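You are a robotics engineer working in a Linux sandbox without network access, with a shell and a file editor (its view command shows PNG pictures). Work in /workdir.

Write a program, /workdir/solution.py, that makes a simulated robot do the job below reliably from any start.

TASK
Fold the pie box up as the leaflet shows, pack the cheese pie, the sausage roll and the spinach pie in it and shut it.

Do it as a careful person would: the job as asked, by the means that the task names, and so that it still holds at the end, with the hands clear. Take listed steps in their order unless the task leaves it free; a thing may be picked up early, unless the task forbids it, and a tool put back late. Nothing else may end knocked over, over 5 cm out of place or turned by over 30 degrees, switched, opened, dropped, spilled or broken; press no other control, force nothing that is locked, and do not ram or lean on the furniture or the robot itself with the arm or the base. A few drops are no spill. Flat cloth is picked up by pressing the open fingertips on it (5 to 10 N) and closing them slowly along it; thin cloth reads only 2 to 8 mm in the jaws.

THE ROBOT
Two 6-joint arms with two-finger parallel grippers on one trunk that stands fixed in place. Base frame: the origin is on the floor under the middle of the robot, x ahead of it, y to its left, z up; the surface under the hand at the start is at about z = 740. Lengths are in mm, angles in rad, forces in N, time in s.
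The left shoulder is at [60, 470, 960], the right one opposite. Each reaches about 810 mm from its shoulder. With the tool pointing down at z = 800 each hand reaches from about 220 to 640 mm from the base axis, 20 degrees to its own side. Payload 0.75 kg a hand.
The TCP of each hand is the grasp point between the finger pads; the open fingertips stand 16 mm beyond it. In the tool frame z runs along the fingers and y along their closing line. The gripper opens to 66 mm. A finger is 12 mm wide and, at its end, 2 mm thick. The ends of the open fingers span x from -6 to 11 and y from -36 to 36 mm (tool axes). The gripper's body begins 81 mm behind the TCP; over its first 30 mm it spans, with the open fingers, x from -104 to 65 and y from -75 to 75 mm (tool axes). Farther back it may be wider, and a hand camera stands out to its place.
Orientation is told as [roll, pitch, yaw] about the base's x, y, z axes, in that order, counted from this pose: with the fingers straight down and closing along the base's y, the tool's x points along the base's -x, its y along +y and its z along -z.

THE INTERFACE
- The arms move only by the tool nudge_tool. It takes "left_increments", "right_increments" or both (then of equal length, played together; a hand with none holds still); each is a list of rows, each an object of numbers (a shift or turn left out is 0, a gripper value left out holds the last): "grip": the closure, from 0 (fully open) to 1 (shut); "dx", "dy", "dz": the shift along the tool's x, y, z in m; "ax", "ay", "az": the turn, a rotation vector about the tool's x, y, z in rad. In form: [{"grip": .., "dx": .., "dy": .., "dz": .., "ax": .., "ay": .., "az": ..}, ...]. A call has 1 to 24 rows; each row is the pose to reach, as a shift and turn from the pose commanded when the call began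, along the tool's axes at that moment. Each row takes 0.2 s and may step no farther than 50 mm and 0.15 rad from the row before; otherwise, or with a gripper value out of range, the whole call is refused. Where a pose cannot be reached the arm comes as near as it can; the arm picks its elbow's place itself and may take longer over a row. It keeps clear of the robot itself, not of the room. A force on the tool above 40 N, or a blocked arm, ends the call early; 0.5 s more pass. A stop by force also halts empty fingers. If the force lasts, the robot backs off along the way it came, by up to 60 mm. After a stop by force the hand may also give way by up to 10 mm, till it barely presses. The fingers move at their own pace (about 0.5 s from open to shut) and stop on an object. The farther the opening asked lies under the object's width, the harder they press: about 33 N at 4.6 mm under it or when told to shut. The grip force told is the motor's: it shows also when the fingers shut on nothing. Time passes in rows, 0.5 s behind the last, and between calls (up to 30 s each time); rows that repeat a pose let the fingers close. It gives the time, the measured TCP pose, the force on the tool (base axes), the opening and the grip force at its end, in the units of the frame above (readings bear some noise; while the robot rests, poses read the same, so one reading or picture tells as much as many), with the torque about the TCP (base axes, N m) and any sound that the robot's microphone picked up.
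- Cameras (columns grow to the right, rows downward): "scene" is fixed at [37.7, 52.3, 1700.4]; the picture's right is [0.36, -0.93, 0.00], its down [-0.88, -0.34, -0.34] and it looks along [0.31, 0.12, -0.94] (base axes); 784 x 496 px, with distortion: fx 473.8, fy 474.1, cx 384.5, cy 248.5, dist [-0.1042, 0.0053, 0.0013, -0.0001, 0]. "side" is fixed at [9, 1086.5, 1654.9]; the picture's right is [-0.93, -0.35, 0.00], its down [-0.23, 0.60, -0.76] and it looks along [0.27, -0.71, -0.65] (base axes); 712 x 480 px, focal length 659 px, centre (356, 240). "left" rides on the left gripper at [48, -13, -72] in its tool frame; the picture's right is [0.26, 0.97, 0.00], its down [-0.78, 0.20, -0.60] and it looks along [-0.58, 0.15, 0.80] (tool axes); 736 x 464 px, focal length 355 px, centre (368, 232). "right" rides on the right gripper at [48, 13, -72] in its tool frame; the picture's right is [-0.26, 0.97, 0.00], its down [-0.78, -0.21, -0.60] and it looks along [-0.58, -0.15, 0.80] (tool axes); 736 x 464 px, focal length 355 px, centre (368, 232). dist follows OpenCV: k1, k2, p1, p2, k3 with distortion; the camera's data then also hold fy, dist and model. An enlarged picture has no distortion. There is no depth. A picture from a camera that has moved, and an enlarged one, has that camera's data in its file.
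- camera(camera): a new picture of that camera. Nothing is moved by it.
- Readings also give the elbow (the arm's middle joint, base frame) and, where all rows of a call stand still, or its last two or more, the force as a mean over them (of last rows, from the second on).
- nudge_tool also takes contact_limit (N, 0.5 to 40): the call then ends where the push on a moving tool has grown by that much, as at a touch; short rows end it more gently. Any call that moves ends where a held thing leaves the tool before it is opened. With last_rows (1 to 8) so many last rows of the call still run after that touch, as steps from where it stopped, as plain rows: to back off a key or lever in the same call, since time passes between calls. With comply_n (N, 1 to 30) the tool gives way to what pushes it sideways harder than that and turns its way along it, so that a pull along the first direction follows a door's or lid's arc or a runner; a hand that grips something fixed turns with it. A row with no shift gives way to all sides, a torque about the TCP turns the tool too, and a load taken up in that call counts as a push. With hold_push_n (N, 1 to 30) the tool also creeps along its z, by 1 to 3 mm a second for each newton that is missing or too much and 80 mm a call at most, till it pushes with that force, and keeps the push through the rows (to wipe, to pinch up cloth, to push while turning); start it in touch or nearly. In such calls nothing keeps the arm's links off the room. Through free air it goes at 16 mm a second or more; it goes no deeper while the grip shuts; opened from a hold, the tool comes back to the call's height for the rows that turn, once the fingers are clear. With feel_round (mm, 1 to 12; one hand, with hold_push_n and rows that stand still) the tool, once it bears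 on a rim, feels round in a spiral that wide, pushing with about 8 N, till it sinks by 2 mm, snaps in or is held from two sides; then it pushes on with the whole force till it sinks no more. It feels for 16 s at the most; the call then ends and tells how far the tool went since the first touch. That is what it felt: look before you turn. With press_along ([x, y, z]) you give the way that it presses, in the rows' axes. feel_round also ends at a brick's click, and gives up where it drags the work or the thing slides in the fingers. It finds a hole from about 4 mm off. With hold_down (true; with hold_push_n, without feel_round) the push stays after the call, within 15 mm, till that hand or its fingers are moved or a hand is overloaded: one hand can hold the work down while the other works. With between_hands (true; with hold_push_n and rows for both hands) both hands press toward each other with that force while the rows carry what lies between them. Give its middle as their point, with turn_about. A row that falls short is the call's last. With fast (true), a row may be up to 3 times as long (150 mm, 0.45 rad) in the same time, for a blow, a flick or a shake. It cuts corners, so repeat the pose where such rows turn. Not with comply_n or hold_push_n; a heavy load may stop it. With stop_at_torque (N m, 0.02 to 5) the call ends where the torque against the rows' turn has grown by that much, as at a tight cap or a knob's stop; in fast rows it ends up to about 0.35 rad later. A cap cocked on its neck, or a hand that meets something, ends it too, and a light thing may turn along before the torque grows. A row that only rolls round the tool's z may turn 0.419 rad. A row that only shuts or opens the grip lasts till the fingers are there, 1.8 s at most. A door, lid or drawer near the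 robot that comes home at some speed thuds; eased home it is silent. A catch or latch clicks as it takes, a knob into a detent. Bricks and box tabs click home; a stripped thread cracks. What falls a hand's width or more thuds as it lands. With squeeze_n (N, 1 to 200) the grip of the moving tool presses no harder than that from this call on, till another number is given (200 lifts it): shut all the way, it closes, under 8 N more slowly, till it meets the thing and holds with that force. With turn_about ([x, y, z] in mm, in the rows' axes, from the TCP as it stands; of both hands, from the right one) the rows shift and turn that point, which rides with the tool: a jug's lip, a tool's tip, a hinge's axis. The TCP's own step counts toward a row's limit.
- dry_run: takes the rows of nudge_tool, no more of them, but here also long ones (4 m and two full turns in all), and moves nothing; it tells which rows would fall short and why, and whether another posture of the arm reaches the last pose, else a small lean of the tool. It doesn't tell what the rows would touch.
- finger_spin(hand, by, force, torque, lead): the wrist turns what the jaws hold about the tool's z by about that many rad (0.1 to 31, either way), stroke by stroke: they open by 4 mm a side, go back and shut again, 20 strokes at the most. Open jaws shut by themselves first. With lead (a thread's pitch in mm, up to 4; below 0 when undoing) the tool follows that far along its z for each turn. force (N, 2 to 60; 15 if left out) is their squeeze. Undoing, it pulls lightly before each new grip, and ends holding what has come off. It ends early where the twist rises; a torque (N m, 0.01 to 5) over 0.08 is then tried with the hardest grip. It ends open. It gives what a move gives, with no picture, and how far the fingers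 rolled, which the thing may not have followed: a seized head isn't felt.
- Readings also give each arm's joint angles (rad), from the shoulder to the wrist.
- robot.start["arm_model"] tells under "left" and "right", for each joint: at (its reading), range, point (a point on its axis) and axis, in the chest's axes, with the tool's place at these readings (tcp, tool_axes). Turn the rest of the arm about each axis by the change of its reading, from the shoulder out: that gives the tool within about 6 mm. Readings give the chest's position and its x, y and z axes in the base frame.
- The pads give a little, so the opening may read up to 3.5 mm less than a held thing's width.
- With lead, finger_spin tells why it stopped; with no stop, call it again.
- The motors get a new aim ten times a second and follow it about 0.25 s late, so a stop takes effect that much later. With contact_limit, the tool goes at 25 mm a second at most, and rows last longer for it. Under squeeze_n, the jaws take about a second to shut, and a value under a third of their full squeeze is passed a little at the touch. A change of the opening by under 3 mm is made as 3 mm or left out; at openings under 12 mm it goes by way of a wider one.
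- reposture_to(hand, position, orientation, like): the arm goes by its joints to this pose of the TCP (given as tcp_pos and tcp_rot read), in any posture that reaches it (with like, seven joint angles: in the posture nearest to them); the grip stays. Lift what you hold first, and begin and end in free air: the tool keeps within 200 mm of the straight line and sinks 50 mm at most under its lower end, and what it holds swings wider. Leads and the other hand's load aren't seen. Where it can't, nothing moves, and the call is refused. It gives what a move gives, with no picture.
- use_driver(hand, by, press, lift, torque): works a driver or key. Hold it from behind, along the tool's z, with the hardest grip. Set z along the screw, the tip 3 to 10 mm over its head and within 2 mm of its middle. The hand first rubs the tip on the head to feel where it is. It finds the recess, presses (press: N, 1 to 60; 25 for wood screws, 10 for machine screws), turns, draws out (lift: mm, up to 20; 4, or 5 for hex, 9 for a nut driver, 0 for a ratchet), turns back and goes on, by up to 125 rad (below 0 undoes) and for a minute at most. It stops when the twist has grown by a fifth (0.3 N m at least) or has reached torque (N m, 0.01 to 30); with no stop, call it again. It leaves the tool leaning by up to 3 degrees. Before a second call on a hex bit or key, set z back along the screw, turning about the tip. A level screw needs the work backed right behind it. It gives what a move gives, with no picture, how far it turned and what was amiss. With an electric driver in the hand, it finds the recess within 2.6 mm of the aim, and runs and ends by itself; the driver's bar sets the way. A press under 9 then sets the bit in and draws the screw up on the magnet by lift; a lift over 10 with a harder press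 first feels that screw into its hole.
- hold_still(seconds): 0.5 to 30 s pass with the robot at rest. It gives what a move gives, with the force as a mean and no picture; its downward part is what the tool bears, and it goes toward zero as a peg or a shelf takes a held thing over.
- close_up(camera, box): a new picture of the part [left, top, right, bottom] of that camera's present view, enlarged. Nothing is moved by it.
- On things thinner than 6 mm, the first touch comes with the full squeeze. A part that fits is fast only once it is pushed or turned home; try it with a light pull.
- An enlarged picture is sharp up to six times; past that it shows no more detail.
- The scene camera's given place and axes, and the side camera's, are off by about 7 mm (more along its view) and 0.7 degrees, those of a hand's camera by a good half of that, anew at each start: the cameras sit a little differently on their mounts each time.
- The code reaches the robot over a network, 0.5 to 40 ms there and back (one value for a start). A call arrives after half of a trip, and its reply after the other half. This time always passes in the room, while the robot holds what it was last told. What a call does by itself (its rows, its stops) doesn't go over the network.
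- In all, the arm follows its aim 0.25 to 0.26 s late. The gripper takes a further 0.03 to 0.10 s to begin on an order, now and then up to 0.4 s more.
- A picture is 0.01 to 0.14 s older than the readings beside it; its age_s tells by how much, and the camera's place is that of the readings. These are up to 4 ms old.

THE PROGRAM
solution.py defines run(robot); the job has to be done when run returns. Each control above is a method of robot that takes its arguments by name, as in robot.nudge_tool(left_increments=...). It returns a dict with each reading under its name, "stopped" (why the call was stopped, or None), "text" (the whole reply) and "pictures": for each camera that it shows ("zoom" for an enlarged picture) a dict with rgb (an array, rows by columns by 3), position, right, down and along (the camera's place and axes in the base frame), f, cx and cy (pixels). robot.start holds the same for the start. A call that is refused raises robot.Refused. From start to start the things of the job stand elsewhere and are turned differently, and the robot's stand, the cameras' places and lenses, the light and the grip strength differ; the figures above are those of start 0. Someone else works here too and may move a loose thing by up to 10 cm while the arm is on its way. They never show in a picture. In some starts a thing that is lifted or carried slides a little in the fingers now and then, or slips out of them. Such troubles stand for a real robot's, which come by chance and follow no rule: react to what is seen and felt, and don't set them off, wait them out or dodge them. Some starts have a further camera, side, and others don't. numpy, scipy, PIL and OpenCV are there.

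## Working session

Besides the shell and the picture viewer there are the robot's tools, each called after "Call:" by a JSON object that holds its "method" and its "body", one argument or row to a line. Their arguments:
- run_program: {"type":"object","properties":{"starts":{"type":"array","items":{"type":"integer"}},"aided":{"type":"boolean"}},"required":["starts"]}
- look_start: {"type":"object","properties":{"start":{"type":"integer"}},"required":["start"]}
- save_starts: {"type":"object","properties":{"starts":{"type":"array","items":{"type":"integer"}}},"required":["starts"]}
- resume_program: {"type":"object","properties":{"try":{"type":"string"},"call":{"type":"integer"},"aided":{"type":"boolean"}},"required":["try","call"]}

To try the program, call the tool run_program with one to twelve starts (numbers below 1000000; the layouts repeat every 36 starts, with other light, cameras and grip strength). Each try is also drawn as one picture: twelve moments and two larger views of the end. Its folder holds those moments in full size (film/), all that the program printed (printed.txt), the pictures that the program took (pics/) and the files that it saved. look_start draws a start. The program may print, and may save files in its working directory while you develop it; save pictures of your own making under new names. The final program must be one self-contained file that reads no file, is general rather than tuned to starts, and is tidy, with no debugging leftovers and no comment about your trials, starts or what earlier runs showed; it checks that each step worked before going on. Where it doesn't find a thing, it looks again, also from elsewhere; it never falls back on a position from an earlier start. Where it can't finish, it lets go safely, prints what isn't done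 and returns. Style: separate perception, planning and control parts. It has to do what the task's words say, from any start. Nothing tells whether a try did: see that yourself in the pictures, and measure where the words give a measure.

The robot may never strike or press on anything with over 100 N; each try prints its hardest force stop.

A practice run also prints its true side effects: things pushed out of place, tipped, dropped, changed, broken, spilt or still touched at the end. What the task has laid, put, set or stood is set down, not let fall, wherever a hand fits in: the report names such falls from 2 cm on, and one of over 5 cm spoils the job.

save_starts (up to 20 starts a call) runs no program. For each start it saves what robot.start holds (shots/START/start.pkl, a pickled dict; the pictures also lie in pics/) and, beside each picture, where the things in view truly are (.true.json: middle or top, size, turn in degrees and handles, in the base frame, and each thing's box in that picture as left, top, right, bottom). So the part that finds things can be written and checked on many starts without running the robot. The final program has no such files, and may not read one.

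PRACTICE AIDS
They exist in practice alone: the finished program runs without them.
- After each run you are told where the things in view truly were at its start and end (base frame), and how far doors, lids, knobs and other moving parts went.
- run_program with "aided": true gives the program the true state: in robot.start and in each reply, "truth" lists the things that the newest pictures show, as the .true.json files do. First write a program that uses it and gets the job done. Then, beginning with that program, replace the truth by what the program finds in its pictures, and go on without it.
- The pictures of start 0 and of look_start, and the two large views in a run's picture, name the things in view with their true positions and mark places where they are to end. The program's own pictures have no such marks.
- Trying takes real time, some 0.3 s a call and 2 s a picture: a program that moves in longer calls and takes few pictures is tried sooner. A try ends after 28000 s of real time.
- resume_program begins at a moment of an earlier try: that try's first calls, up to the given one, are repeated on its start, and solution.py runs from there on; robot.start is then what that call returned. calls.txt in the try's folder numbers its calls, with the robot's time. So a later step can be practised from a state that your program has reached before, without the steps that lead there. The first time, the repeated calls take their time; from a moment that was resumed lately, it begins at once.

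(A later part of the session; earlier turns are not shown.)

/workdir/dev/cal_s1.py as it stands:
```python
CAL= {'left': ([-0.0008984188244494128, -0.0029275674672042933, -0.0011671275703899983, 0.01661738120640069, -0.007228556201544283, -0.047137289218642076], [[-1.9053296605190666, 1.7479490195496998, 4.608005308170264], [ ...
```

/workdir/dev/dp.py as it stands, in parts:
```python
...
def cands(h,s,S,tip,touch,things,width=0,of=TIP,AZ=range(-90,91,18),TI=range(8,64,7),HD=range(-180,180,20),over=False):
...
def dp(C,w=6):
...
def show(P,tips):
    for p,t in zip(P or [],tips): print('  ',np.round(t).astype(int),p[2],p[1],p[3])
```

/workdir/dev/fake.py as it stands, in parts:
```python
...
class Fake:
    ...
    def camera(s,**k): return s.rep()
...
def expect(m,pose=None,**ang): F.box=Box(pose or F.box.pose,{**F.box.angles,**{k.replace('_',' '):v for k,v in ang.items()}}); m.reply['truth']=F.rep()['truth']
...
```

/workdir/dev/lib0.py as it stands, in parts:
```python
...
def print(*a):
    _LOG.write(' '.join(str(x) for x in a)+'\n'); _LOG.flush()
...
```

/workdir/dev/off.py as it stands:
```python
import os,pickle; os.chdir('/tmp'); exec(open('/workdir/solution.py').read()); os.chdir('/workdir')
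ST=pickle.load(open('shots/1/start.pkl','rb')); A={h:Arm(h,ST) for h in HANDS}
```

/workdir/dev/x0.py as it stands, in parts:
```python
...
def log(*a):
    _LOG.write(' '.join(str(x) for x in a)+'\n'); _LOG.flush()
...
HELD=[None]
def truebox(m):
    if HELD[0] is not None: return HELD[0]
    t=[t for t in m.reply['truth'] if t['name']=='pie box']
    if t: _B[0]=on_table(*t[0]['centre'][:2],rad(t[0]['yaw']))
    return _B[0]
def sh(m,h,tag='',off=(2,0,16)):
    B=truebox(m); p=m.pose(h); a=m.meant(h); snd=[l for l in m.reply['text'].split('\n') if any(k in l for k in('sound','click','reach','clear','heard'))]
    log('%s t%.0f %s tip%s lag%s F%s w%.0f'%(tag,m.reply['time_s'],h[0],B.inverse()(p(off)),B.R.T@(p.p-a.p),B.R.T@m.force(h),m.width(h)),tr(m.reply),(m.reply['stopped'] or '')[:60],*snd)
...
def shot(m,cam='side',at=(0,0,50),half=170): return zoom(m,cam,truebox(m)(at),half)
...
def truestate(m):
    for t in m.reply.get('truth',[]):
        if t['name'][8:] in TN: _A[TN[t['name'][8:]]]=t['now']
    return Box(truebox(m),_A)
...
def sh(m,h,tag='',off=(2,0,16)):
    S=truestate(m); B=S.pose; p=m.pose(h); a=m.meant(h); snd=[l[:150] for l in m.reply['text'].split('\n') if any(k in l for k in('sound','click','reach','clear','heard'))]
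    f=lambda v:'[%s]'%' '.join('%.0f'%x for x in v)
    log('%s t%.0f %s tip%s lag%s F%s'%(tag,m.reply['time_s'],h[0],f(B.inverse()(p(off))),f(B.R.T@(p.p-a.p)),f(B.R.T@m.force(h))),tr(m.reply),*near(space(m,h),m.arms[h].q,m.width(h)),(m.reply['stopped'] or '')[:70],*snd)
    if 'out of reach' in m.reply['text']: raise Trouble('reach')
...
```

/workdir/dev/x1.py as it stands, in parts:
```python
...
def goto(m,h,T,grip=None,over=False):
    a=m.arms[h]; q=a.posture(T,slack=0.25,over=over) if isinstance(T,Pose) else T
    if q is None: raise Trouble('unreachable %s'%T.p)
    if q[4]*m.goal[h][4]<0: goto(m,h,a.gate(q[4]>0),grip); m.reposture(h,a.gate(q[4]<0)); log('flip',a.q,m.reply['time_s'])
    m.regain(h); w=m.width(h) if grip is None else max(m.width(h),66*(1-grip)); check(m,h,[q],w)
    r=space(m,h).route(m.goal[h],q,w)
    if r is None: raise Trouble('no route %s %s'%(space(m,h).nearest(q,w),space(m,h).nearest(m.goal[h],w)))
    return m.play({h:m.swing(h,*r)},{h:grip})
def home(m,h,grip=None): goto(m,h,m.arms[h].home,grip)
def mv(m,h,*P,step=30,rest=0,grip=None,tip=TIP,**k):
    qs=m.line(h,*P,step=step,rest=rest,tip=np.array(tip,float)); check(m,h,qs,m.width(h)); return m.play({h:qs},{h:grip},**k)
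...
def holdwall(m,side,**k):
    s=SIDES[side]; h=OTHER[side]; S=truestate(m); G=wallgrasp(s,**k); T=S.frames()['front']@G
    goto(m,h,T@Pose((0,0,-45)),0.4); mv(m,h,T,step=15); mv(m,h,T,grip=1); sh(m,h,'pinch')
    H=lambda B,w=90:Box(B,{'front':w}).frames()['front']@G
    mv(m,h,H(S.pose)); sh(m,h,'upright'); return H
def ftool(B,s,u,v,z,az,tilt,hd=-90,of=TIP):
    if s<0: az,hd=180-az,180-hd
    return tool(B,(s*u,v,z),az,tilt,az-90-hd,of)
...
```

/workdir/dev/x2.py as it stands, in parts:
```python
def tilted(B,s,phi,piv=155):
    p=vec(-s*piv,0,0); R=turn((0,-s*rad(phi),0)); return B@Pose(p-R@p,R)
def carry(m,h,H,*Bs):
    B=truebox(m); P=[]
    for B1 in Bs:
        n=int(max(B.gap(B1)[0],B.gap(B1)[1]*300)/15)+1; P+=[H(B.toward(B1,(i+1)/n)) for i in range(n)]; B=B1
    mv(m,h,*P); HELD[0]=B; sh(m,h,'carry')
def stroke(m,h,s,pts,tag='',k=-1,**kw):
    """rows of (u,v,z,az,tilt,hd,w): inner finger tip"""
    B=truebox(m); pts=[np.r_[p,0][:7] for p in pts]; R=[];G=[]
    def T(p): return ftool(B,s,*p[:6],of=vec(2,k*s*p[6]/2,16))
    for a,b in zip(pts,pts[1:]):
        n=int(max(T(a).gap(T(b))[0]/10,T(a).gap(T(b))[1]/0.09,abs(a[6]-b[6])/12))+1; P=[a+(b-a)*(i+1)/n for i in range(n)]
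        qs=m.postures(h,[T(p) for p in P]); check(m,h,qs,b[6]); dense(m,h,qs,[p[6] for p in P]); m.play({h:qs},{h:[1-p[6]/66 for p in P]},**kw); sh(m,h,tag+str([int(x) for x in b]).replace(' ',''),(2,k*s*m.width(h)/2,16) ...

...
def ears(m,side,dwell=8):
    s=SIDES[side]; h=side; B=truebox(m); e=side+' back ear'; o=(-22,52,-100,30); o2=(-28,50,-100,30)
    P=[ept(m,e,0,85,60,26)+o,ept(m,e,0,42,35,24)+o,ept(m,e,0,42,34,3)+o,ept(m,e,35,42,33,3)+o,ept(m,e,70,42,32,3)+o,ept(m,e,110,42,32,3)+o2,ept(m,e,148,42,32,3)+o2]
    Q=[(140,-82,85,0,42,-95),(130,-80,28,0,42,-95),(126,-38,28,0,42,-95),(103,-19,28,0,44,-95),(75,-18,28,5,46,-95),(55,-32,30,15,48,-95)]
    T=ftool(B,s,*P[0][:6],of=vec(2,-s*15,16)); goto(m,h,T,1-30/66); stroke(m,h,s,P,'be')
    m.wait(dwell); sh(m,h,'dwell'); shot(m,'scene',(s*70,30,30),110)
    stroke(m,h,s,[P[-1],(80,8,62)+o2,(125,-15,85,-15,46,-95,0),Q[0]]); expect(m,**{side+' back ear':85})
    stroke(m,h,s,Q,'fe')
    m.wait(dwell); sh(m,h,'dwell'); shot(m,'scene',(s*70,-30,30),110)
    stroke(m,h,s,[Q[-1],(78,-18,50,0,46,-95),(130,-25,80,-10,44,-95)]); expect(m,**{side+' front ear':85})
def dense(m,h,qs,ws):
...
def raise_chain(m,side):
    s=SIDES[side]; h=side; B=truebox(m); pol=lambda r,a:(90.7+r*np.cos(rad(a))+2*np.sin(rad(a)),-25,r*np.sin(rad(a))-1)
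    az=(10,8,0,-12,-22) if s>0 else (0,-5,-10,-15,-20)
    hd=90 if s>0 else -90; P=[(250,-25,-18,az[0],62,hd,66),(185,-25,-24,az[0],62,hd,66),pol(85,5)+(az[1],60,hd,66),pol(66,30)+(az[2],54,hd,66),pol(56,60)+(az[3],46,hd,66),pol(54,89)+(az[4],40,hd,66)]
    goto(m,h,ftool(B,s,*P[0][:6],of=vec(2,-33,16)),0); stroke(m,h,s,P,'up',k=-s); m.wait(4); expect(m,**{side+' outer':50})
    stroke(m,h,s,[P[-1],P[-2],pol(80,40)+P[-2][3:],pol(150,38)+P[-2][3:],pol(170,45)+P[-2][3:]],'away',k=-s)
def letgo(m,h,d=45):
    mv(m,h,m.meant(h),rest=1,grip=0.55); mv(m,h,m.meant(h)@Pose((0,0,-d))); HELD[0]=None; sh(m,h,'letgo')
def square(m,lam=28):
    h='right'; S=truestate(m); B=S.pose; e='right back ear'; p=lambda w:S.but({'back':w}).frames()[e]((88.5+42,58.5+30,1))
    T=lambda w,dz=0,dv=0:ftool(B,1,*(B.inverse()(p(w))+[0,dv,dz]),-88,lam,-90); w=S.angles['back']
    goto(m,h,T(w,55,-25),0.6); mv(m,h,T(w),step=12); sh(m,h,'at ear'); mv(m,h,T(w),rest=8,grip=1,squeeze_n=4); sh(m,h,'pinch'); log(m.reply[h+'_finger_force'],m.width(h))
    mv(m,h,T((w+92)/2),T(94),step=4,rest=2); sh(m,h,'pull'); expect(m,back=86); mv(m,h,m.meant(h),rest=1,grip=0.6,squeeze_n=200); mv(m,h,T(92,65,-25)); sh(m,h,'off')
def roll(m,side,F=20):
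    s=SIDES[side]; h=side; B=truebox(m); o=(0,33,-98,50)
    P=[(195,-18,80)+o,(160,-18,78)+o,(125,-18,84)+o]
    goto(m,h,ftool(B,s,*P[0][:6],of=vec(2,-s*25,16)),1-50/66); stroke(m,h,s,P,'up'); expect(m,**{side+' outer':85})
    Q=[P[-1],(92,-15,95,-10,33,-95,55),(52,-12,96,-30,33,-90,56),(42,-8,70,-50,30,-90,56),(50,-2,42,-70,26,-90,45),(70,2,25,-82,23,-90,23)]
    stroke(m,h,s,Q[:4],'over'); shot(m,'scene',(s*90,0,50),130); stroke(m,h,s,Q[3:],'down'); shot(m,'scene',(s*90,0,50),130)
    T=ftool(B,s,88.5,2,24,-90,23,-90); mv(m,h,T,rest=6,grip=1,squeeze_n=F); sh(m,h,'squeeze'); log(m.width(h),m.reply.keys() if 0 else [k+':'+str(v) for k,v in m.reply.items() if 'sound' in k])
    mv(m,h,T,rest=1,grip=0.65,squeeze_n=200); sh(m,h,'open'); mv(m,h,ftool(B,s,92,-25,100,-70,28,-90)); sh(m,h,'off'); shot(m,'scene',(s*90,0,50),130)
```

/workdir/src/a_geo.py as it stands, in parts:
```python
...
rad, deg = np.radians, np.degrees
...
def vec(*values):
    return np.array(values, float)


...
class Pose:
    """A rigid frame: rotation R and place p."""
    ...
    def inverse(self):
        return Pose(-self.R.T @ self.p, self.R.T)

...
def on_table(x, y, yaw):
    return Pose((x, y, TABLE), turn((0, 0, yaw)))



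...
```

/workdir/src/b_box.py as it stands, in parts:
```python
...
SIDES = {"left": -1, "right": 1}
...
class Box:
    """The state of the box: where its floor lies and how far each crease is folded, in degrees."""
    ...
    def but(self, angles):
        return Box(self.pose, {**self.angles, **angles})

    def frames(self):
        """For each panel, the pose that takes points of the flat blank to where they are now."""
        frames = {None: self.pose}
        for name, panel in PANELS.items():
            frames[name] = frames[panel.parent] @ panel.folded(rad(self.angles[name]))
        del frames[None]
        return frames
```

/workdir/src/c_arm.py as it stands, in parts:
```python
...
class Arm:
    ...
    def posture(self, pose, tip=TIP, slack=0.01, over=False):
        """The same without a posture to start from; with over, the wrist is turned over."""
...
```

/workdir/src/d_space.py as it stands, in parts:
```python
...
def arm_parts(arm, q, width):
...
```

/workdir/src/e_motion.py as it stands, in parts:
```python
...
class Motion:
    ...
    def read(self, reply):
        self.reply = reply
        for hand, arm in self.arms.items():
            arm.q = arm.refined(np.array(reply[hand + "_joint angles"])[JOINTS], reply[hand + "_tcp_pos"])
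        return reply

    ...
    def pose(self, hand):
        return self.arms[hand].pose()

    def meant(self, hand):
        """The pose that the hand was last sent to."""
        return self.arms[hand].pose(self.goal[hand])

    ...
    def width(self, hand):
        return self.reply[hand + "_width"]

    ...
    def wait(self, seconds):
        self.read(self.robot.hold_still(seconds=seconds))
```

```bash
cd /workdir
python3 - <<'E'
s=open('dev/x2.py').read()
a=s.index('def square'); b=s.index('def roll(')
s=s[:a]+'''def square(m,lam=31):
    h='left'; S=truestate(m); B=S.pose; e='right back ear'; w=S.angles['back']
    G=S.but({'back':90,e:90}).frames()[e].inverse()@ftool(B,1,88.5,20,32,-90,lam,-90); T=lambda w:S.but({'back':w,e:89}).frames()[e]@G
    goto(m,h,T(w)@Pose((0,0,-50)),0.55); mv(m,h,T(w),step=12); sh(m,h,'at ear'); mv(m,h,T(w),rest=1,grip=1); sh(m,h,'pinch')
    mv(m,h,*[T(x) for x in np.linspace(w,93,7)[1:]],rest=1); sh(m,h,'pull'); expect(m,back=86); mv(m,h,m.meant(h),rest=1,grip=0.6); mv(m,h,m.meant(h)+vec(0,0,60)); sh(m,h,'off')
'''+s[b:]
open('dev/x2.py','w').write(s)
E
cat > dev/e17.py <<'E'
def go(m):
    letgo(m,'left'); square(m); holdwall(m,'right',u=35,beta=22); expect(m,front=90); roll(m,'right'); m.robot.camera(camera='scene'); m.wait(1); sh(m,'right')
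E
./mk dev/cal_s1.py dev/x1.py dev/x2.py dev/e17.py; N=40 python3 dev/fake.py 369 157 -79 front=89 back=70 right_back_ear=86 right_front_ear=87 right_outer=46 | head -7 | cut -c1-190
```

```text
letgo t2 l tip[-295 17 329] lag[0 1 10] F[0 0 0] box(369,157,-1,-79) BW=70 FW=89 RBE=86 RFE=87 RO=46 
at ear t11 l tip[84 33 35] lag[-4 0 -9] F[0 0 0] box(369,157,-1,-79) BW=70 FW=89 RBE=86 RFE=87 RO=46 
pinch t12 l tip[84 33 35] lag[-4 0 -9] F[0 0 0] box(369,157,-1,-79) BW=70 FW=89 RBE=86 RFE=87 RO=46 right_back_ear/+finger:-4 
pull t14 l tip[86 16 22] lag[-3 -3 -8] F[0 0 0] box(369,157,-1,-79) BW=70 FW=89 RBE=86 RFE=87 RO=46 front/+knuckle:3 right_front_ear/+finger:-2 right_back_ear/+finger:-1 right_inner/rail:4 
off t15 l tip[93 18 98] lag[3 -1 8] F[0 0 0] box(369,157,-1,-79) BW=86 FW=89 RBE=86 RFE=87 RO=46 
pinch t27 l tip[-33 -59 41] lag[2 0 -2] F[0 0 0] box(369,157,-1,-79) BW=86 FW=89 RBE=86 RFE=87 RO=46 front/+finger:0 
upright t28 l tip[-35 -57 41] lag[0 1 -2] F[0 0 0] box(369,157,-1,-79) BW=86 FW=89 RBE=86 RFE=87 RO=46 front/+finger:0 
```

Call:
{"method": "resume_program", "body": {
  "try": "runs/050_start1",
  "call": 165,
  "aided": true
}}

```text
start 1: the program ran to its end; ended at 383 s after 36 calls; force stops 0; side effects: pie box front is still touched; picture: runs/052_start1/film.png
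truly, at the start (base frame, mm): pie box middle [371.0, 172.0, 741.0], turned -96.0 degrees; cheese pie middle [526.0, -306.0, 754.0], turned 54.0 degrees; pie box inside top [375.0, 171.0, 742.0], turned -96.0 degrees; sausage roll middle [455.0, -255.0, 755.0], turned 54.0 degrees; spinach pie middle [383.0, -203.0, 754.0], turned 54.0 degrees; pastry tray middle [455.0, -255.0, 744.0], turned 54.0 degrees; pie box front wall middle [281.0, 181.0, 741.0], turned to 0.0 degrees (shut 90.0, open 0.0); pie box right front ear middle [271.0, 67.0, 741.0], turned to -0.0 degrees (shut 90.0, open 0.0); pie box right outer wall middle [359.0, 49.0, 741.0], turned to -0.0 degrees (shut 90.0, open 0.0); pie box right wall top middle [356.0, 15.0, 741.0], turned to 0.0 degrees (shut 90.0, open 0.0); pie box back wall middle [461.0, 163.0, 741.0], turned to -0.0 degrees (shut 90.0, open 0.0); pie box right back ear middle [448.0, 49.0, 741.0], turned to 0.0 degrees (shut 90.0, open 0.0); pie box right inner wall middle [352.0, -18.0, 741.0], turned to 0.0 degrees (shut 90.0, open 0.0); pie box left front ear middle [294.0, 294.0, 741.0], turned to -0.0 degrees (shut 90.0, open 0.0); pie box left outer wall middle [383.0, 294.0, 741.0], turned to -0.0 degrees (shut 90.0, open 0.0); pie box left back ear middle [471.0, 277.0, 741.0], turned to 0.0 degrees (shut 90.0, open 0.0)
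truly, at the end (base frame, mm): pie box middle [369.0, 154.0, 742.0], turned -80.0 degrees; cheese pie middle [526.0, -306.0, 754.0], turned 54.0 degrees; pie box inside top [373.0, 155.0, 743.0], turned -80.0 degrees; sausage roll middle [455.0, -255.0, 755.0], turned 54.0 degrees; spinach pie middle [383.0, -203.0, 754.0], turned 54.0 degrees; pie box front wall middle [312.0, 144.0, 773.0], turned to 90.0 degrees (shut 90.0, open 0.0); pie box right inner wall middle [387.0, 53.0, 813.0], turned to 43.4 degrees (shut 90.0, open 0.0); pie box left front ear middle [292.0, 257.0, 771.0], turned to 0.8 degrees (shut 90.0, open 0.0); pie box right wall top middle [392.0, 26.0, 795.0], turned to 54.4 degrees (shut 90.0, open 0.0); pie box right front ear middle [353.0, 61.0, 773.0], turned to 87.5 degrees (shut 90.0, open 0.0); pie box right outer wall middle [388.0, 45.0, 767.0], turned to 51.1 degrees (shut 90.0, open 0.0); pie box right back ear middle [420.0, 71.0, 775.0], turned to 85.9 degrees (shut 90.0, open 0.0); pie box right lid wing middle [456.0, 62.0, 865.0], turned to 0.2 degrees (shut 90.0, open 0.0); pie box left outer wall middle [348.0, 275.0, 741.0], turned to 0.4 degrees (shut 90.0, open 0.0); pie box back wall middle [430.0, 165.0, 774.0], turned to 84.7 degrees (shut 90.0, open 0.0); pie box lid middle [438.0, 167.0, 863.0], turned to 0.1 degrees (shut 90.0, open 0.0)
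truly, parts that move: pie box front wall turns from 90 (shut) to 0 (open) degrees: 0 at the start, 0 to 90 on the way, 90 at the end; pie box right front ear turns from 90 (shut) to 0 (open) degrees: -0 at the start, -0 to 90 on the way, 87.5 at the end; pie box right outer wall turns from 90 (shut) to 0 (open) degrees: -0 at the start, -0 to 90.4 on the way, 51.1 at the end; pie box right wall top turns from 90 (shut) to 0 (open) degrees: 0 at the start, 0 to 100.3 on the way, 54.4 at the end; pie box back wall turns from 90 (shut) to 0 (open) degrees: -0 at the start, -0 to 91.1 on the way, 84.7 at the end; pie box right back ear turns from 90 (shut) to 0 (open) degrees: 0 at the start, 0 to 90.1 on the way, 85.9 at the end; pie box right inner wall turns from 90 (shut) to 0 (open) degrees: 0 at the start, 0 to 83.2 on the way, 43.4 at the end; pie box left front ear turns from 90 (shut) to 0 (open) degrees: -0 at the start, -0 to 0.8 on the way, 0.8 at the end
```

```bash
cd /workdir && W=200 ./lg 70 | sed 's/ LBE=-4//; s/ LT=[0-9]//' ; tail -1 $(ls -d runs/0* | tail -1)/calls.txt | cut -c1-200
```

```text
runs/052_start1
letgo t330 l tip[-51 -57 87] lag[6 1 4] F[3 2 -2] box(369,158,0,-79) BW=70 FW=87 RBE=85 RFE=86 
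at ear t342 l tip[91 31 44] lag[2 -1 1] F[2 0 0] box(369,158,0,-79) BW=70 FW=87 RBE=85 RFE=86 RO=45 
pinch t343 l tip[90 31 42] lag[1 -2 -1] F[-3 -2 3] box(369,158,0,-79) BW=70 FW=87 RBE=88 RFE=86 RO=45 right_back_ear/-finger:0 
pull t345 l tip[90 18 32] lag[2 -0 3] F[0 -0 4] box(371,157,2,-80) TILT2 BW=91 FW=87 RBE=88 RFE=86 RO=39 right_front_ear/-knuckle:0 right_back_ear/+finger:0 
off t347 l tip[87 18 90] lag[-1 -1 1] F[0 -0 -3] box(370,157,0,-80) BW=86 FW=87 RBE=86 RFE=86 RO=39 
pinch t359 l tip[-36 -61 42] lag[-1 -0 -1] F[-1 -1 1] box(370,157,0,-80) BW=86 FW=86 RBE=85 RFE=86 front/+finger:0 
upright t360 l tip[-37 -59 43] lag[-1 -3 -0] F[-2 -3 1] box(368,156,1,-80) BW=85 FW=89 RBE=85 RFE=86 front/+finger:0 
    near mg 0.00
up[160,-18,78,0,33,-98,50] t369 r tip[162 -21 76] lag[2 -1 -2] F[4 -5 2] box(369,156,0,-80) BW=85 FW=89 RBE=85 RFE=87 RO=55 right_inner/-finger:0 
    near mg 0.08
up[125,-18,84,0,33,-98,50] t370 r tip[127 -21 82] lag[1 -1 -2] F[3 -6 1] box(369,156,0,-80) BW=85 FW=89 RBE=86 RFE=88 RO=70 right_inner/-finger:0 
over[92,-15,95,-10,33,-95,55] t372 r tip[93 -15 93] lag[1 0 -3] F[6 -4 0] box(369,156,0,-80) BW=84 FW=89 RBE=90 RFE=90 RO=90 right_inner/-finger:1 
over[52,-12,96,-30,33,-90,56] t373 r tip[57 -11 95] lag[3 4 -1] F[6 -5 1] box(371,158,0,-79) BW=84 FW=89 RBE=90 RFE=90 RI=12 RO=90 RT=44 right_inner/-finger:2 
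over[42,-8,70,-50,30,-90,56] t374 r tip[45 -9 71] lag[2 2 1] F[5 -4 2] box(371,157,0,-79) BW=84 FW=89 RBE=90 RFE=90 RI=11 RO=90 RT=78 right_outer/+finger:5 right_inner/-finger:2 
down[50,-2,42,-70,26,-90,45] t376 r tip[51 -4 45] lag[-0 -1 3] F[6 -5 3] box(371,158,0,-79) BW=85 FW=89 RBE=89 RFE=89 RI=26 RO=90 RT=98 right_front_ear/+finger:5 right_back_ear/+finger:5 right_outer/+
    near mg 0.07
down[70,2,25,-82,23,-90,23] t377 r tip[70 0 27] lag[-0 -1 2] F[8 -6 2] box(372,158,0,-79) BW=85 FW=90 RBE=89 RFE=89 RI=60 RO=90 RT=100 right_front_ear/+finger:3 right_back_ear/+finger:3 right_outer/+f
squeeze t379 r tip[85 0 27] lag[-2 -1 3] F[7 -5 4] box(369,155,0,-80) BW=85 FW=90 RBE=89 RFE=89 RI=83 RO=89 RT=85 right_front_ear/+finger:2 right_back_ear/+finger:2 right_outer/+knuckle:0 right_top/+k
14.1 []
open t380 r tip[87 -0 27] lag[-1 -1 3] F[5 -3 -1] box(369,155,0,-80) BW=85 FW=90 RBE=89 RFE=89 RI=82 RO=89 RT=83 right_outer/+knuckle:5 right_top/+knuckle:5 right_inner/-finger:0 
off t382 r tip[90 -24 102] lag[-0 2 2] F[-7 4 -1] box(369,154,1,-80) BW=84 FW=90 RBE=85 RFE=87 RI=43 RO=51 RT=54 
 t383 r tip[90 -25 101] lag[0 1 1] F[-5 3 -1] box(369,154,1,-80) BW=84 FW=90 RBE=85 RFE=87 RI=43 RO=51 RT=54 
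201 383.2 s hold_still
```

```bash
cd /workdir
cat > dev/e18.py <<'E'
def txt(m): log('   w',m.width('right'),m.reply['right_finger_force'],[l for l in m.reply['text'].split('\n') if not l.startswith(('left','right','chest','time'))],[ (k,round(v,1)) for k,v in truestate(m).angles.items() if k.startswith('right') and 'ear' not in k])
def go(m):
    h='right'; B=truebox(m)
    for z,F in((12,8),(12,20),(12,200)):
        T=ftool(B,1,87,10,z,-90,22,-90); mv(m,h,T,step=8); mv(m,h,T,rest=7,grip=1,squeeze_n=F); sh(m,h,'squeeze'); txt(m)
    for dz in(4,8,14):
        mv(m,h,T+vec(0,0,dz),rest=2); sh(m,h,'up'); txt(m)
    mv(m,h,m.meant(h),rest=2,grip=0.5,squeeze_n=200); sh(m,h,'open'); txt(m); mv(m,h,ftool(B,1,92,-25,100,-70,28,-90)); sh(m,h,'off'); shot(m,'scene',(90,0,30),70)
E
./mk dev/cal_s1.py dev/x1.py dev/x2.py dev/e18.py; sed -n '192,197p' runs/052_start1/calls.txt
```

```text
192 374.4 s close_up
193 375.6 s nudge_tool
194 377.0 s nudge_tool
195 377.0 s close_up
196 379.0 s nudge_tool
197 380.5 s nudge_tool
```

Call:
{"method": "resume_program", "body": {
  "try": "runs/052_start1",
  "call": 194,
  "aided": true
}}

```text
start 1: the program ran to its end; ended at 395 s after 15 calls; force stops 0; side effects: pie box front is still touched; picture: runs/053_start1/film.png
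truly, at the start (base frame, mm): pie box middle [371.0, 172.0, 741.0], turned -96.0 degrees; cheese pie middle [526.0, -306.0, 754.0], turned 54.0 degrees; pie box inside top [375.0, 171.0, 742.0], turned -96.0 degrees; sausage roll middle [455.0, -255.0, 755.0], turned 54.0 degrees; spinach pie middle [383.0, -203.0, 754.0], turned 54.0 degrees; pastry tray middle [455.0, -255.0, 744.0], turned 54.0 degrees; pie box front wall middle [281.0, 181.0, 741.0], turned to 0.0 degrees (shut 90.0, open 0.0); pie box right front ear middle [271.0, 67.0, 741.0], turned to -0.0 degrees (shut 90.0, open 0.0); pie box right outer wall middle [359.0, 49.0, 741.0], turned to -0.0 degrees (shut 90.0, open 0.0); pie box right wall top middle [356.0, 15.0, 741.0], turned to 0.0 degrees (shut 90.0, open 0.0); pie box back wall middle [461.0, 163.0, 741.0], turned to -0.0 degrees (shut 90.0, open 0.0); pie box right back ear middle [448.0, 49.0, 741.0], turned to 0.0 degrees (shut 90.0, open 0.0); pie box right inner wall middle [352.0, -18.0, 741.0], turned to 0.0 degrees (shut 90.0, open 0.0); pie box left front ear middle [294.0, 294.0, 741.0], turned to -0.0 degrees (shut 90.0, open 0.0); pie box left outer wall middle [383.0, 294.0, 741.0], turned to -0.0 degrees (shut 90.0, open 0.0); pie box left back ear middle [471.0, 277.0, 741.0], turned to 0.0 degrees (shut 90.0, open 0.0)
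truly, at the end (base frame, mm): pie box middle [374.0, 157.0, 742.0], turned -79.0 degrees; cheese pie middle [526.0, -306.0, 754.0], turned 54.0 degrees; pie box inside top [378.0, 158.0, 743.0], turned -79.0 degrees; sausage roll middle [455.0, -255.0, 755.0], turned 54.0 degrees; spinach pie middle [383.0, -203.0, 754.0], turned 54.0 degrees; pie box front wall middle [316.0, 146.0, 774.0], turned to 89.8 degrees (shut 90.0, open 0.0); pie box right wall top middle [390.0, 71.0, 808.0], turned to 80.8 degrees (shut 90.0, open 0.0); pie box left front ear middle [295.0, 259.0, 771.0], turned to 0.8 degrees (shut 90.0, open 0.0); pie box right front ear middle [358.0, 64.0, 774.0], turned to 89.5 degrees (shut 90.0, open 0.0); pie box right inner wall middle [390.0, 73.0, 777.0], turned to 98.5 degrees (shut 90.0, open 0.0); pie box right outer wall middle [391.0, 68.0, 776.0], turned to 89.6 degrees (shut 90.0, open 0.0); pie box right lid wing middle [460.0, 67.0, 866.0], turned to 0.2 degrees (shut 90.0, open 0.0); pie box right back ear middle [425.0, 77.0, 776.0], turned to 89.5 degrees (shut 90.0, open 0.0); pie box left outer wall middle [350.0, 278.0, 741.0], turned to 0.9 degrees (shut 90.0, open 0.0); pie box back wall middle [433.0, 169.0, 774.0], turned to 85.7 degrees (shut 90.0, open 0.0); pie box lid middle [439.0, 172.0, 863.0], turned to 0.2 degrees (shut 90.0, open 0.0)
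truly, parts that move: pie box front wall turns from 90 (shut) to 0 (open) degrees: 0 at the start, 0 to 90 on the way, 89.8 at the end; pie box right front ear turns from 90 (shut) to 0 (open) degrees: -0 at the start, -0 to 90 on the way, 89.5 at the end; pie box right outer wall turns from 90 (shut) to 0 (open) degrees: -0 at the start, -0 to 90.4 on the way, 89.6 at the end; pie box right wall top turns from 90 (shut) to 0 (open) degrees: 0 at the start, 0 to 102 on the way, 80.8 at the end; pie box back wall turns from 90 (shut) to 0 (open) degrees: -0 at the start, -0 to 91.1 on the way, 85.7 at the end; pie box right back ear turns from 90 (shut) to 0 (open) degrees: 0 at the start, 0 to 90.1 on the way, 89.5 at the end; pie box right inner wall turns from 90 (shut) to 0 (open) degrees: 0 at the start, 0 to 106.4 on the way, 98.5 at the end; pie box left front ear turns from 90 (shut) to 0 (open) degrees: -0 at the start, -0 to 0.8 on the way, 0.8 at the end
```

```bash
cd /workdir && W=200 ./lg 70 | sed 's/ LBE=-4//; s/ LT=[0-9]//' ; tail -1 $(ls -d runs/0* | tail -1)/calls.txt | cut -c1-200
```

```text
runs/053_start1
squeeze t382 r tip[83 9 23] lag[-6 3 11] F[7 -7 3] box(374,160,0,-78) BW=85 FW=89 RBE=89 RFE=89 RI=63 RO=89 RT=100 right_front_ear/+finger:2 right_back_ear/+finger:1 right_outer/+finger:0 right_top/+k
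   w 18.5 5.0 [] [('right outer', 89.6), ('right top', 100.8), ('right inner', 63.5), ('right wing', 0.2)]
squeeze t385 r tip[84 9 24] lag[-5 4 11] F[4 -3 3] box(375,161,0,-78) BW=85 FW=89 RBE=89 RFE=89 RI=77 RO=89 RT=90 right_front_ear/+finger:2 right_back_ear/+finger:1 right_outer/+finger:0 right_top/+kn
   w 15.2 16.6 [] [('right outer', 89.3), ('right top', 90.4), ('right inner', 77.7), ('right wing', 0.2)]
squeeze t388 r tip[88 9 24] lag[-1 7 11] F[7 -6 2] box(377,162,0,-77) BW=85 FW=88 RBE=89 RFE=89 RI=106 RO=89 RT=73 right_front_ear/+knuckle:1 right_back_ear/+finger:1 right_outer/+finger:0 right_top/-
   w 5.5 20.1 [] [('right outer', 89.8), ('right top', 73.8), ('right inner', 106.4), ('right wing', 0.2)]
up t390 r tip[89 9 24] lag[-1 5 8] F[8 -6 -0] box(376,161,0,-78) BW=85 FW=88 RBE=89 RFE=89 RI=105 RO=89 RT=74 right_front_ear/-knuckle:1 right_back_ear/+finger:1 right_outer/+finger:0 right_top/-knuck
   w 5.5 19.2 [] [('right outer', 89.8), ('right top', 74.7), ('right inner', 105.6), ('right wing', 0.2)]
up t391 r tip[89 8 24] lag[-0 4 4] F[10 -7 0] box(376,161,0,-78) BW=85 FW=89 RBE=89 RFE=89 RI=105 RO=89 RT=75 right_front_ear/-knuckle:1 right_back_ear/-finger:1 right_outer/+finger:0 right_top/-knuck
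   w 5.5 18.8 [] [('right outer', 89.8), ('right top', 75.0), ('right inner', 105.3), ('right wing', 0.2)]
up t392 r tip[89 10 27] lag[1 3 1] F[11 -8 -2] box(375,159,1,-79) TILT1 BW=85 FW=89 RBE=89 RFE=89 RI=105 RO=89 RT=75 right_front_ear/+finger:2 right_back_ear/+finger:1 right_outer/+finger:0 right_top/
   w 5.5 19.2 [] [('right outer', 89.8), ('right top', 75.2), ('right inner', 105.1), ('right wing', 0.2)]
open t394 r tip[87 10 26] lag[1 2 0] F[2 0 -0] box(374,157,1,-79) TILT1 BW=85 FW=89 RBE=89 RFE=89 RI=98 RO=89 RT=80 
   w 32.6 0.0 [] [('right outer', 89.6), ('right top', 80.5), ('right inner', 98.8), ('right wing', 0.2)]
off t395 r tip[88 -23 110] lag[-3 4 9] F[-8 5 -1] box(374,157,1,-79) TILT1 BW=85 FW=89 RBE=89 RFE=89 RI=98 RO=89 RT=80 
209 395.4 s close_up
```

```bash
cd /workdir && cut -c200- runs/053_start1/log.txt; ls runs/053_start1/pics; grep -n "RT=\|stiff" /dev/null
```

```text
knuckle:1 right_inner/-finger:0 

nuckle:1 right_inner/-finger:0 

-knuckle:0 right_inner/-finger:0 

kle:0 right_inner/-knuckle:0 

kle:0 right_inner/-knuckle:0 

/-knuckle:0 right_inner/-finger:0 




236_scene.json
236_scene.png
249_scene.json
249_scene.png
250_zoom.json
250_zoom.png
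```

View /workdir/pics/m.png

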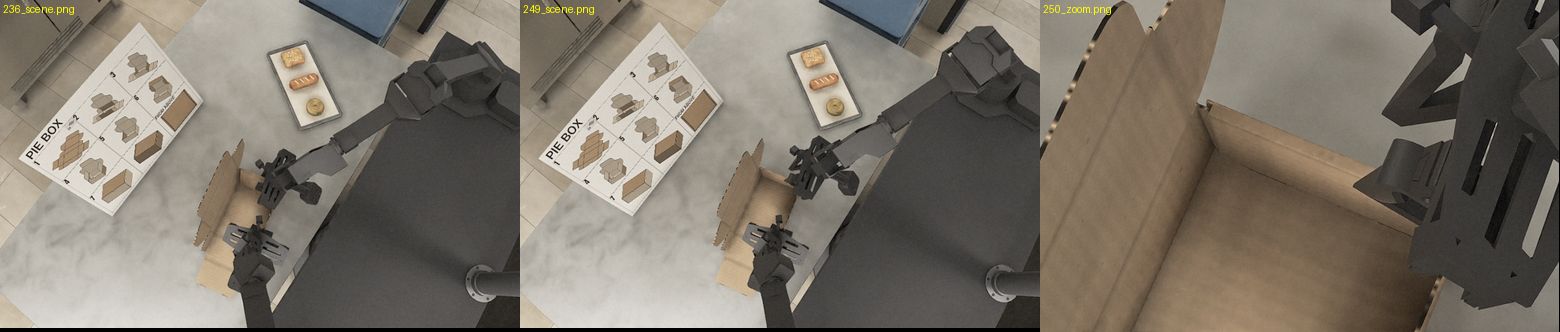

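```bash
cd /workdir
python3 - <<'E'
s=open('dev/x2.py').read()
a=s.index("    T=ftool(B,s,88.5,2,24")
s=s[:a]+'''    lock(m,side)
def lock(m,side):
    s=SIDES[side]; h=side; B=truebox(m); T=ftool(B,s,87,4,26,-90,23,-90); mv(m,h,T,rest=5,grip=1); sh(m,h,'squeeze'); log(m.width(h),m.reply[h+'_finger_force'],[l[:60] for l in m.reply['text'].split('\\n') if not any(k in l for k in('tcp','force','torque','joint','elbow','chest','width'))])
    expect(m,**{side+' '+k:90 for k in('outer','top','inner')}); mv(m,h,T,rest=1,grip=0.65); sh(m,h,'open')
def holdside(m,side,lam=24):
    s=SIDES[side]; h=side; G=ftool(Pose(),s,88.3,4,32,-90,lam,-90); H=lambda B:B@G; mv(m,h,H(truebox(m))); mv(m,h,H(truebox(m)),grip=1); sh(m,h,'holdside'); return H
'''
open('dev/x2.py','w').write(s)
E
cat > dev/e19.py <<'E'
def go(m):
    lock(m,'right'); letgo(m,'left'); H=holdside(m,'right'); B=on_table(372,152,rad(-83)); carry(m,'right',H,B); expect(m,B); HELD[0]=None; home(m,'left'); m.robot.camera(camera='scene'); m.wait(.5)
    ears(m,'left'); goto(m,'left',ftool(truebox(m),-1,275,-25,80,0,45,-90),0); B=truebox(m); carry(m,'right',H,tilted(B,-1,13,91)); raise_chain(m,'left'); carry(m,'right',H,B); HELD[0]=None
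    roll(m,'left'); letgo(m,'left',70); letgo(m,'right',70); home(m,'left'); home(m,'right'); m.robot.camera(camera='scene'); m.wait(1); sh(m,'right')
E
cat > /tmp/pre.py <<'E'
_go=go
def go(m):
    B=truebox(m); goto(m,'right',ftool(B,1,87,4,100,-90,23,-90)); holdwall(m,'right',u=35,beta=22); _go(m)
E
./mk dev/cal_s1.py dev/x1.py dev/x2.py dev/e19.py /tmp/pre.py; N=70 python3 dev/fake.py 372 158 -79 front=89 back=85 right_back_ear=89 right_front_ear=89 right_outer=90 right_top=90 right_inner=90| sed 's/lag.*RT=90//' | cut -c1-150 | tail -n +5
```

```text
open t18 r tip[92 3 14]  right_inner/-finger:4 
letgo t20 l tip[-54 -59 86]  
holdside t21 r tip[88 5 39]  right_front_ear/+finger:0 right_back_ear/+finger:-1 right_outer/+finger:0 right_top/+fi
carry t22 r tip[87 3 39]  right_front_ear/+finger:-1 right_back_ear/+finger:0 right_outer/+finger:-1 right_top/+fin
be[130,85,33,-22,52,-100,30] t35 l tip[-130 86 31]  left_back_ear/+finger:0 
be[130,64,34,-22,52,-100,30] t36 l tip[-129 63 37]  left_back_ear/+finger:-3 
be[124,39,35,-22,52,-100,30] t37 l tip[-124 38 38]  
    near mg 0.10
be[105,22,36,-22,52,-100,30] t38 l tip[-105 21 39]  
TROUBLE the left hand cannot reach [373. 250. 775.]
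```

```bash
cd /workdir && cat > /tmp/t8.py <<'E'
exec(open('dev/dp.py').read())
np.set_printoptions(precision=2)
def et(sv,a,r=42,h=33,off=3,w=85):
    e='right %s ear'%('back' if sv>0 else 'front'); return Box(Pose(),{'back':w,'front':88,e:a}).frames()[e]((88.5+r,sv*(58.5+h),1-off))
for pose in((372,152,-83),(372,140,-90)):
  B=on_table(pose[0],pose[1],rad(pose[2])); print(pose)
  base={'back':84,'front':88,'right outer':90,'right top':90,'right inner':90,'right back ear':90,'right front ear':90}
  q=A['right'].posture(ftool(B,1,88.3,4,32,-90,24,-90)); th={'other '+n:x for n,x in arm_parts(A['right'],q,6).items()}
  for sv,w,angs in((1,30,(0,0,40,80,115,148)),(-1,0,(0,40,80,115,148))):
    e='left %s ear'%('back' if sv>0 else 'front'); C=[];tips=[]
    for i,a in enumerate(angs):
        tip=et(sv,a,off=18 if (sv>0 and i==0) else 3); tips.append(tip); S=Box(B,{**base,e:a,**({'left back ear':87} if sv<0 else {})})
        C.append(cands('left',-1,S,tip,(e,),th,w,vec(2,w/2,16),AZ=range(-70,31,10),TI=range(20,60,6),HD=range(-140,-59,15)))
    show(dp(C),tips)
E
time python3 /tmp/t8.py
```

```text
(372, 152, -83)
cost 43.9
   [130  79  32] (-10, 50, -65) [0.03 0.58 2.16 1.54 0.81 1.49] table/minus finger 14 pen -2 mg 0.6
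   [130  64  34] (-10, 50, -65) [0.04 0.56 2.22 1.58 0.81 1.44] table/minus finger 15 pen -3 mg 0.6
   [123  37  36] (-10, 50, -65) [0.08 0.52 2.32 1.68 0.8  1.36] table/minus finger 18 pen -1 mg 0.5
   [99 21 37] (-10, 50, -95) [0.18 0.5  2.38 1.83 0.78 1.81] table/minus finger 17 pen 0 mg 0.5
   [73 22 37] (-10, 50, -110) [0.28 0.51 2.36 1.91 0.75 2.09] left wing/camera 16 pen 0 mg 0.4
   [54 37 36] (-10, 56, -110) [0.28 0.6  2.29 1.97 0.85 2.03] left wing/camera 8 pen 0 mg 0.3
cost 15.9
   [130 -63  34] (20, 38, -95) [0.25 0.34 2.41 1.14 0.74 2.59] left front ear/plus knuckle 28 pen -2 mg 0.4
   [123 -35  35] (10, 38, -95) [0.25 0.35 2.39 1.26 0.69 2.48] deck/housing 24 pen -1 mg 0.4
   [ 99 -19  35] (10, 32, -80) [0.36 0.35 2.28 1.08 0.61 2.51] left wing/camera 18 pen 0 mg 0.4
   [ 73 -20  35] (10, 32, -80) [0.43 0.37 2.24 1.09 0.59 2.57] left wing/camera 16 pen 0 mg 0.3
   [ 54 -35  35] (20, 38, -80) [0.43 0.44 2.19 1.14 0.72 2.56] left back ear/minus knuckle 12 pen 0 mg 0.4
(372, 140, -90)
cost 43.0
   [130  79  32] (-20, 50, -65) [0.1  0.6  2.12 1.62 0.76 1.36] left wing/plus knuckle 15 pen -5 mg 0.5
   [130  64  34] (-20, 50, -65) [0.1  0.57 2.18 1.66 0.76 1.31] table/minus finger 17 pen -3 mg 0.5
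   [123  37  36] (-20, 44, -80) [0.18 0.48 2.27 1.66 0.65 1.62] table/minus finger 19 pen -2 mg 0.4
   [99 21 37] (-20, 44, -110) [0.29 0.45 2.34 1.82 0.61 2.07] table/minus finger 20 pen 0 mg 0.4
   [73 22 37] (-10, 50, -110) [0.28 0.54 2.24 1.7  0.77 2.21] left wing/camera 16 pen 0 mg 0.5
   [54 37 36] (-10, 56, -110) [0.29 0.63 2.17 1.79 0.86 2.15] left wing/camera 8 pen 0 mg 0.5
cost 15.2
   [130 -63  34] (20, 38, -95) [0.25 0.4  2.29 0.99 0.82 2.65] left front ear/plus knuckle 28 pen -2 mg 0.3
   [123 -35  35] (10, 38, -95) [0.25 0.4  2.27 1.1  0.76 2.54] front/minus finger 30 pen -1 mg 0.5
   [ 99 -19  35] (10, 32, -80) [0.36 0.41 2.17 0.96 0.69 2.53] left wing/camera 18 pen 0 mg 0.4
   [ 73 -20  35] (10, 32, -80) [0.43 0.42 2.14 0.97 0.67 2.59] left wing/camera 16 pen 0 mg 0.4
   [ 54 -35  35] (20, 32, -65) [0.49 0.45 2.08 0.89 0.74 2.48] front/plus knuckle 13 pen -2 mg 0.5
real	0m56.519s
user	0m56.245s
sys	0m0.452s
```

```bash
cd /workdir && python3 - <<'E'
s=open('dev/x2.py').read()
s=s.replace("o2=(-28,50,-100,30)\n","o2=(-28,50,-100,30)\n    if s<0: o=(-10,50,-90,30); o2=(-10,55,-110,30)\n",1)
s=s.replace("(55,-32,30,15,48,-95)]\n","(55,-32,30,15,48,-95)]\n    if s<0: Q=[q[:3]+(12,38,-90) for q in Q]\n",1)
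s=s.replace("(125,-15,85,-15,46,-95,0)","(125,-15,85,-15 if s>0 else 0,46,-95,0)").replace("(78,-18,50,0,46,-95),(130,-25,80,-10,44,-95)","(78,-18,50,5,42,-95),(130,-25,80,0,42,-95)")
s=s.replace("else (0,-5,-10,-15,-20)","else (0,0,0,0,0)")
open('dev/x2.py','w').write(s)
E
./mk dev/cal_s1.py dev/x1.py dev/x2.py dev/e19.py /tmp/pre.py; N=70 python3 dev/fake.py 372 158 -79 front=89 back=85 right_back_ear=89 right_front_ear=89 right_outer=90 right_top=90 right_inner=90| sed 's/lag.*RT=90//' | cut -c1-150 | tail -n +12
```

```text
be[105,22,36,-10,50,-90,30] t38 l tip[-105 21 38]  
be[76,20,36,-10,55,-110,30] t39 l tip[-76 19 34]  
    near lid:9 left wing:6 mg 0.33
be[54,36,35,-10,55,-110,30] t40 l tip[-53 37 32]  left_wing/rail:5 
dwell t48 l tip[-61 33 20]  left_wing/rail:5 
    near lid:14 left wing:9 mg 0.34
[80,8,62,-10,55,-110,30] t50 l tip[-81 7 64]  
[125,-15,85,0,46,-95,0] t52 l tip[-125 -11 88]  
[140,-82,85,12,38,-90,0] t53 l tip[-141 -84 85]  
    near deck:13 mg 0.41
fe[130,-80,28,12,38,-90,0] t55 l tip[-129 -79 27]  left_front_ear/+finger:1 
    near deck:13 mg 0.42
fe[126,-38,28,12,38,-90,0] t57 l tip[-126 -37 27]  
    near left wing:12 mg 0.45
fe[103,-19,28,12,38,-90,0] t58 l tip[-102 -19 26]  
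    near lid:15 left wing:11 mg 0.42
fe[75,-18,28,12,38,-90,0] t59 l tip[-74 -17 26]  
    near left wing:15 mg 0.39
fe[55,-32,30,12,38,-90,0] t60 l tip[-55 -33 32]  left_front_ear/-finger:4 
dwell t68 l tip[-55 -33 32]  left_front_ear/-finger:4 
[78,-18,50,5,42,-95,0] t69 l tip[-79 -19 52]  
[130,-25,80,0,42,-95,0] t71 l tip[-131 -27 81]  
carry t74 r tip[87 6 38]  right_front_ear/+finger:-1 right_back_ear/+finger:-1 right_outer/+finger:0 r
up[185,-25,-24,0,62,-90,66] t77 l tip[-184 -24 -25]  left_inner/-knuckle:5 
up[175,-25,6,0,60,-90,66] t78 l tip[-175 -22 9]  left_inner/-finger:5 
up[148,-25,31,0,54,-90,66] t79 l tip[-148 -22 36]  
    near mg 0.01
up[120,-25,47,0,46,-90,66] t81 l tip[-119 -23 48]  
TROUBLE the left hand cannot reach [338. 211. 863.]
```

```bash
cd /workdir && cat > /tmp/t8.py <<'E'
exec(open('dev/dp.py').read())
np.set_printoptions(precision=2)
pol=lambda r,a:(90.7+r*np.cos(rad(a))+2*np.sin(rad(a)),-25,r*np.sin(rad(a))-1)
B=tilted(on_table(372,152,rad(-83)),-1,13,91)
for hd in(-90,90):
  for tip,ti in(((250,-25,-18),62),((185,-25,-24),62),(pol(66,30),54),(pol(56,60),44),(pol(54,89),34)):
    o=[]
    for az in(-15,0,15):
      q=A['left'].posture(ftool(B,-1,*tip,az,ti,hd,of=vec(2,33*np.sign(hd),16))); o.append('-' if q is None else '%s'%q[[2,3,4,5]])
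    print(np.round(tip),ti,*o)
E
python3 /tmp/t8.py
```

```text
[250 -25 -18] 62 [2.69 1.48 0.85 1.64] [2.5  1.12 0.98 2.08] [2.31 0.89 1.13 2.43]
[185 -25 -24] 62 [2.68 1.89 0.78 1.49] [2.5  1.4  0.86 2.01] [2.3  1.07 1.02 2.43]
[149. -25.  32.] 54 [2.57 1.59 0.47 2.16] [2.42 1.2  0.71 2.55] [2.24 0.97 0.93 2.82]
[120. -25.  47.] 44 - - -
[ 94. -25.  53.] 34 [ 2.2   0.27  0.47 -2.54] [ 2.12  0.45  0.64 -2.72] [ 2.01  0.5   0.83 -2.75]
[250 -25 -18] 62 [ 2.68  1.46  0.85 -1.49] [ 2.49  1.12  0.98 -1.05] [ 2.29  0.89  1.13 -0.71]
[185 -25 -24] 62 [ 2.67  1.87  0.78 -1.63] [ 2.49  1.39  0.87 -1.12] [ 2.28  1.07  1.02 -0.71]
[149. -25.  32.] 54 [ 2.55  1.56  0.47 -0.96] [ 2.4   1.19  0.71 -0.59] [ 2.23  0.96  0.94 -0.32]
[120. -25.  47.] 44 [ 2.38  0.85  0.36 -0.09] [ 2.27  0.84  0.62 -0.07] [2.13 0.76 0.85 0.03]
[ 94. -25.  53.] 34 [2.19 0.27 0.48 0.59] [2.11 0.45 0.65 0.41] [2.   0.5  0.83 0.38]
```

```bash
cd /workdir && python3 - <<'E'
s=open('dev/x2.py').read()
s=s.replace("else (0,0,0,0,0)","else (0,0,-5,-10,-15)").replace("hd=90 if s>0 else -90;","hd=90;").replace(",-25,r*np.sin(rad(a))-1)",",-25 if s>0 else -25-a/6,r*np.sin(rad(a))-1)").replace("of=vec(2,-33,16)),0); stroke(m,h,s,P,'up',k=-s)","of=vec(2,-33*s,16)),0); stroke(m,h,s,P,'up',k=-1)").replace("'away',k=-s)","'away',k=-1)")
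open('dev/x2.py','w').write(s)
E
sed -i 's/80,0,45,-90)/80,0,45,90)/' dev/e19.py
./mk dev/cal_s1.py dev/x1.py dev/x2.py dev/e19.py /tmp/pre.py; N=70 python3 dev/fake.py 372 158 -79 front=89 back=85 right_back_ear=89 right_front_ear=89 right_outer=90 right_top=90 right_inner=90| sed 's/lag.*RT=90//' | cut -c1-150 | tail -n +35
```

```text
up[185,-25,-24,0,62,90,66] t82 l tip[-184 -24 -26]  left_inner/+knuckle:5 
up[175,-25,6,0,60,90,66] t83 l tip[-175 -23 9]  left_inner/+finger:5 
up[148,-30,31,-5,54,90,66] t85 l tip[-148 -27 36]  
up[120,-35,47,-10,46,90,66] t86 l tip[-119 -32 52]  
    near mg 0.11
up[93,-39,52,-15,40,90,66] t87 l tip[-91 -39 52]  left_front_ear/+finger:0 
    near mg 0.11
away[120,-35,47,-10,46,90,66] t92 l tip[-122 -36 48]  left_outer/+finger:0 left_top/+finger:-3 
away[153,-31,50,-10,46,90,66] t94 l tip[-155 -33 50]  
away[210,-31,91,-10,46,90,66] t96 l tip[-211 -29 95]  
away[212,-32,119,-10,46,90,66] t97 l tip[-212 -32 123]  
carry t98 r tip[89 2 25]  right_front_ear/+finger:0 right_back_ear/+finger:0 right_outer/+knuck
TROUBLE no route (10.1900634765625, 'plus finger', 'left inner') (64.06500244140625, 'plus finger', 'left inner')
```

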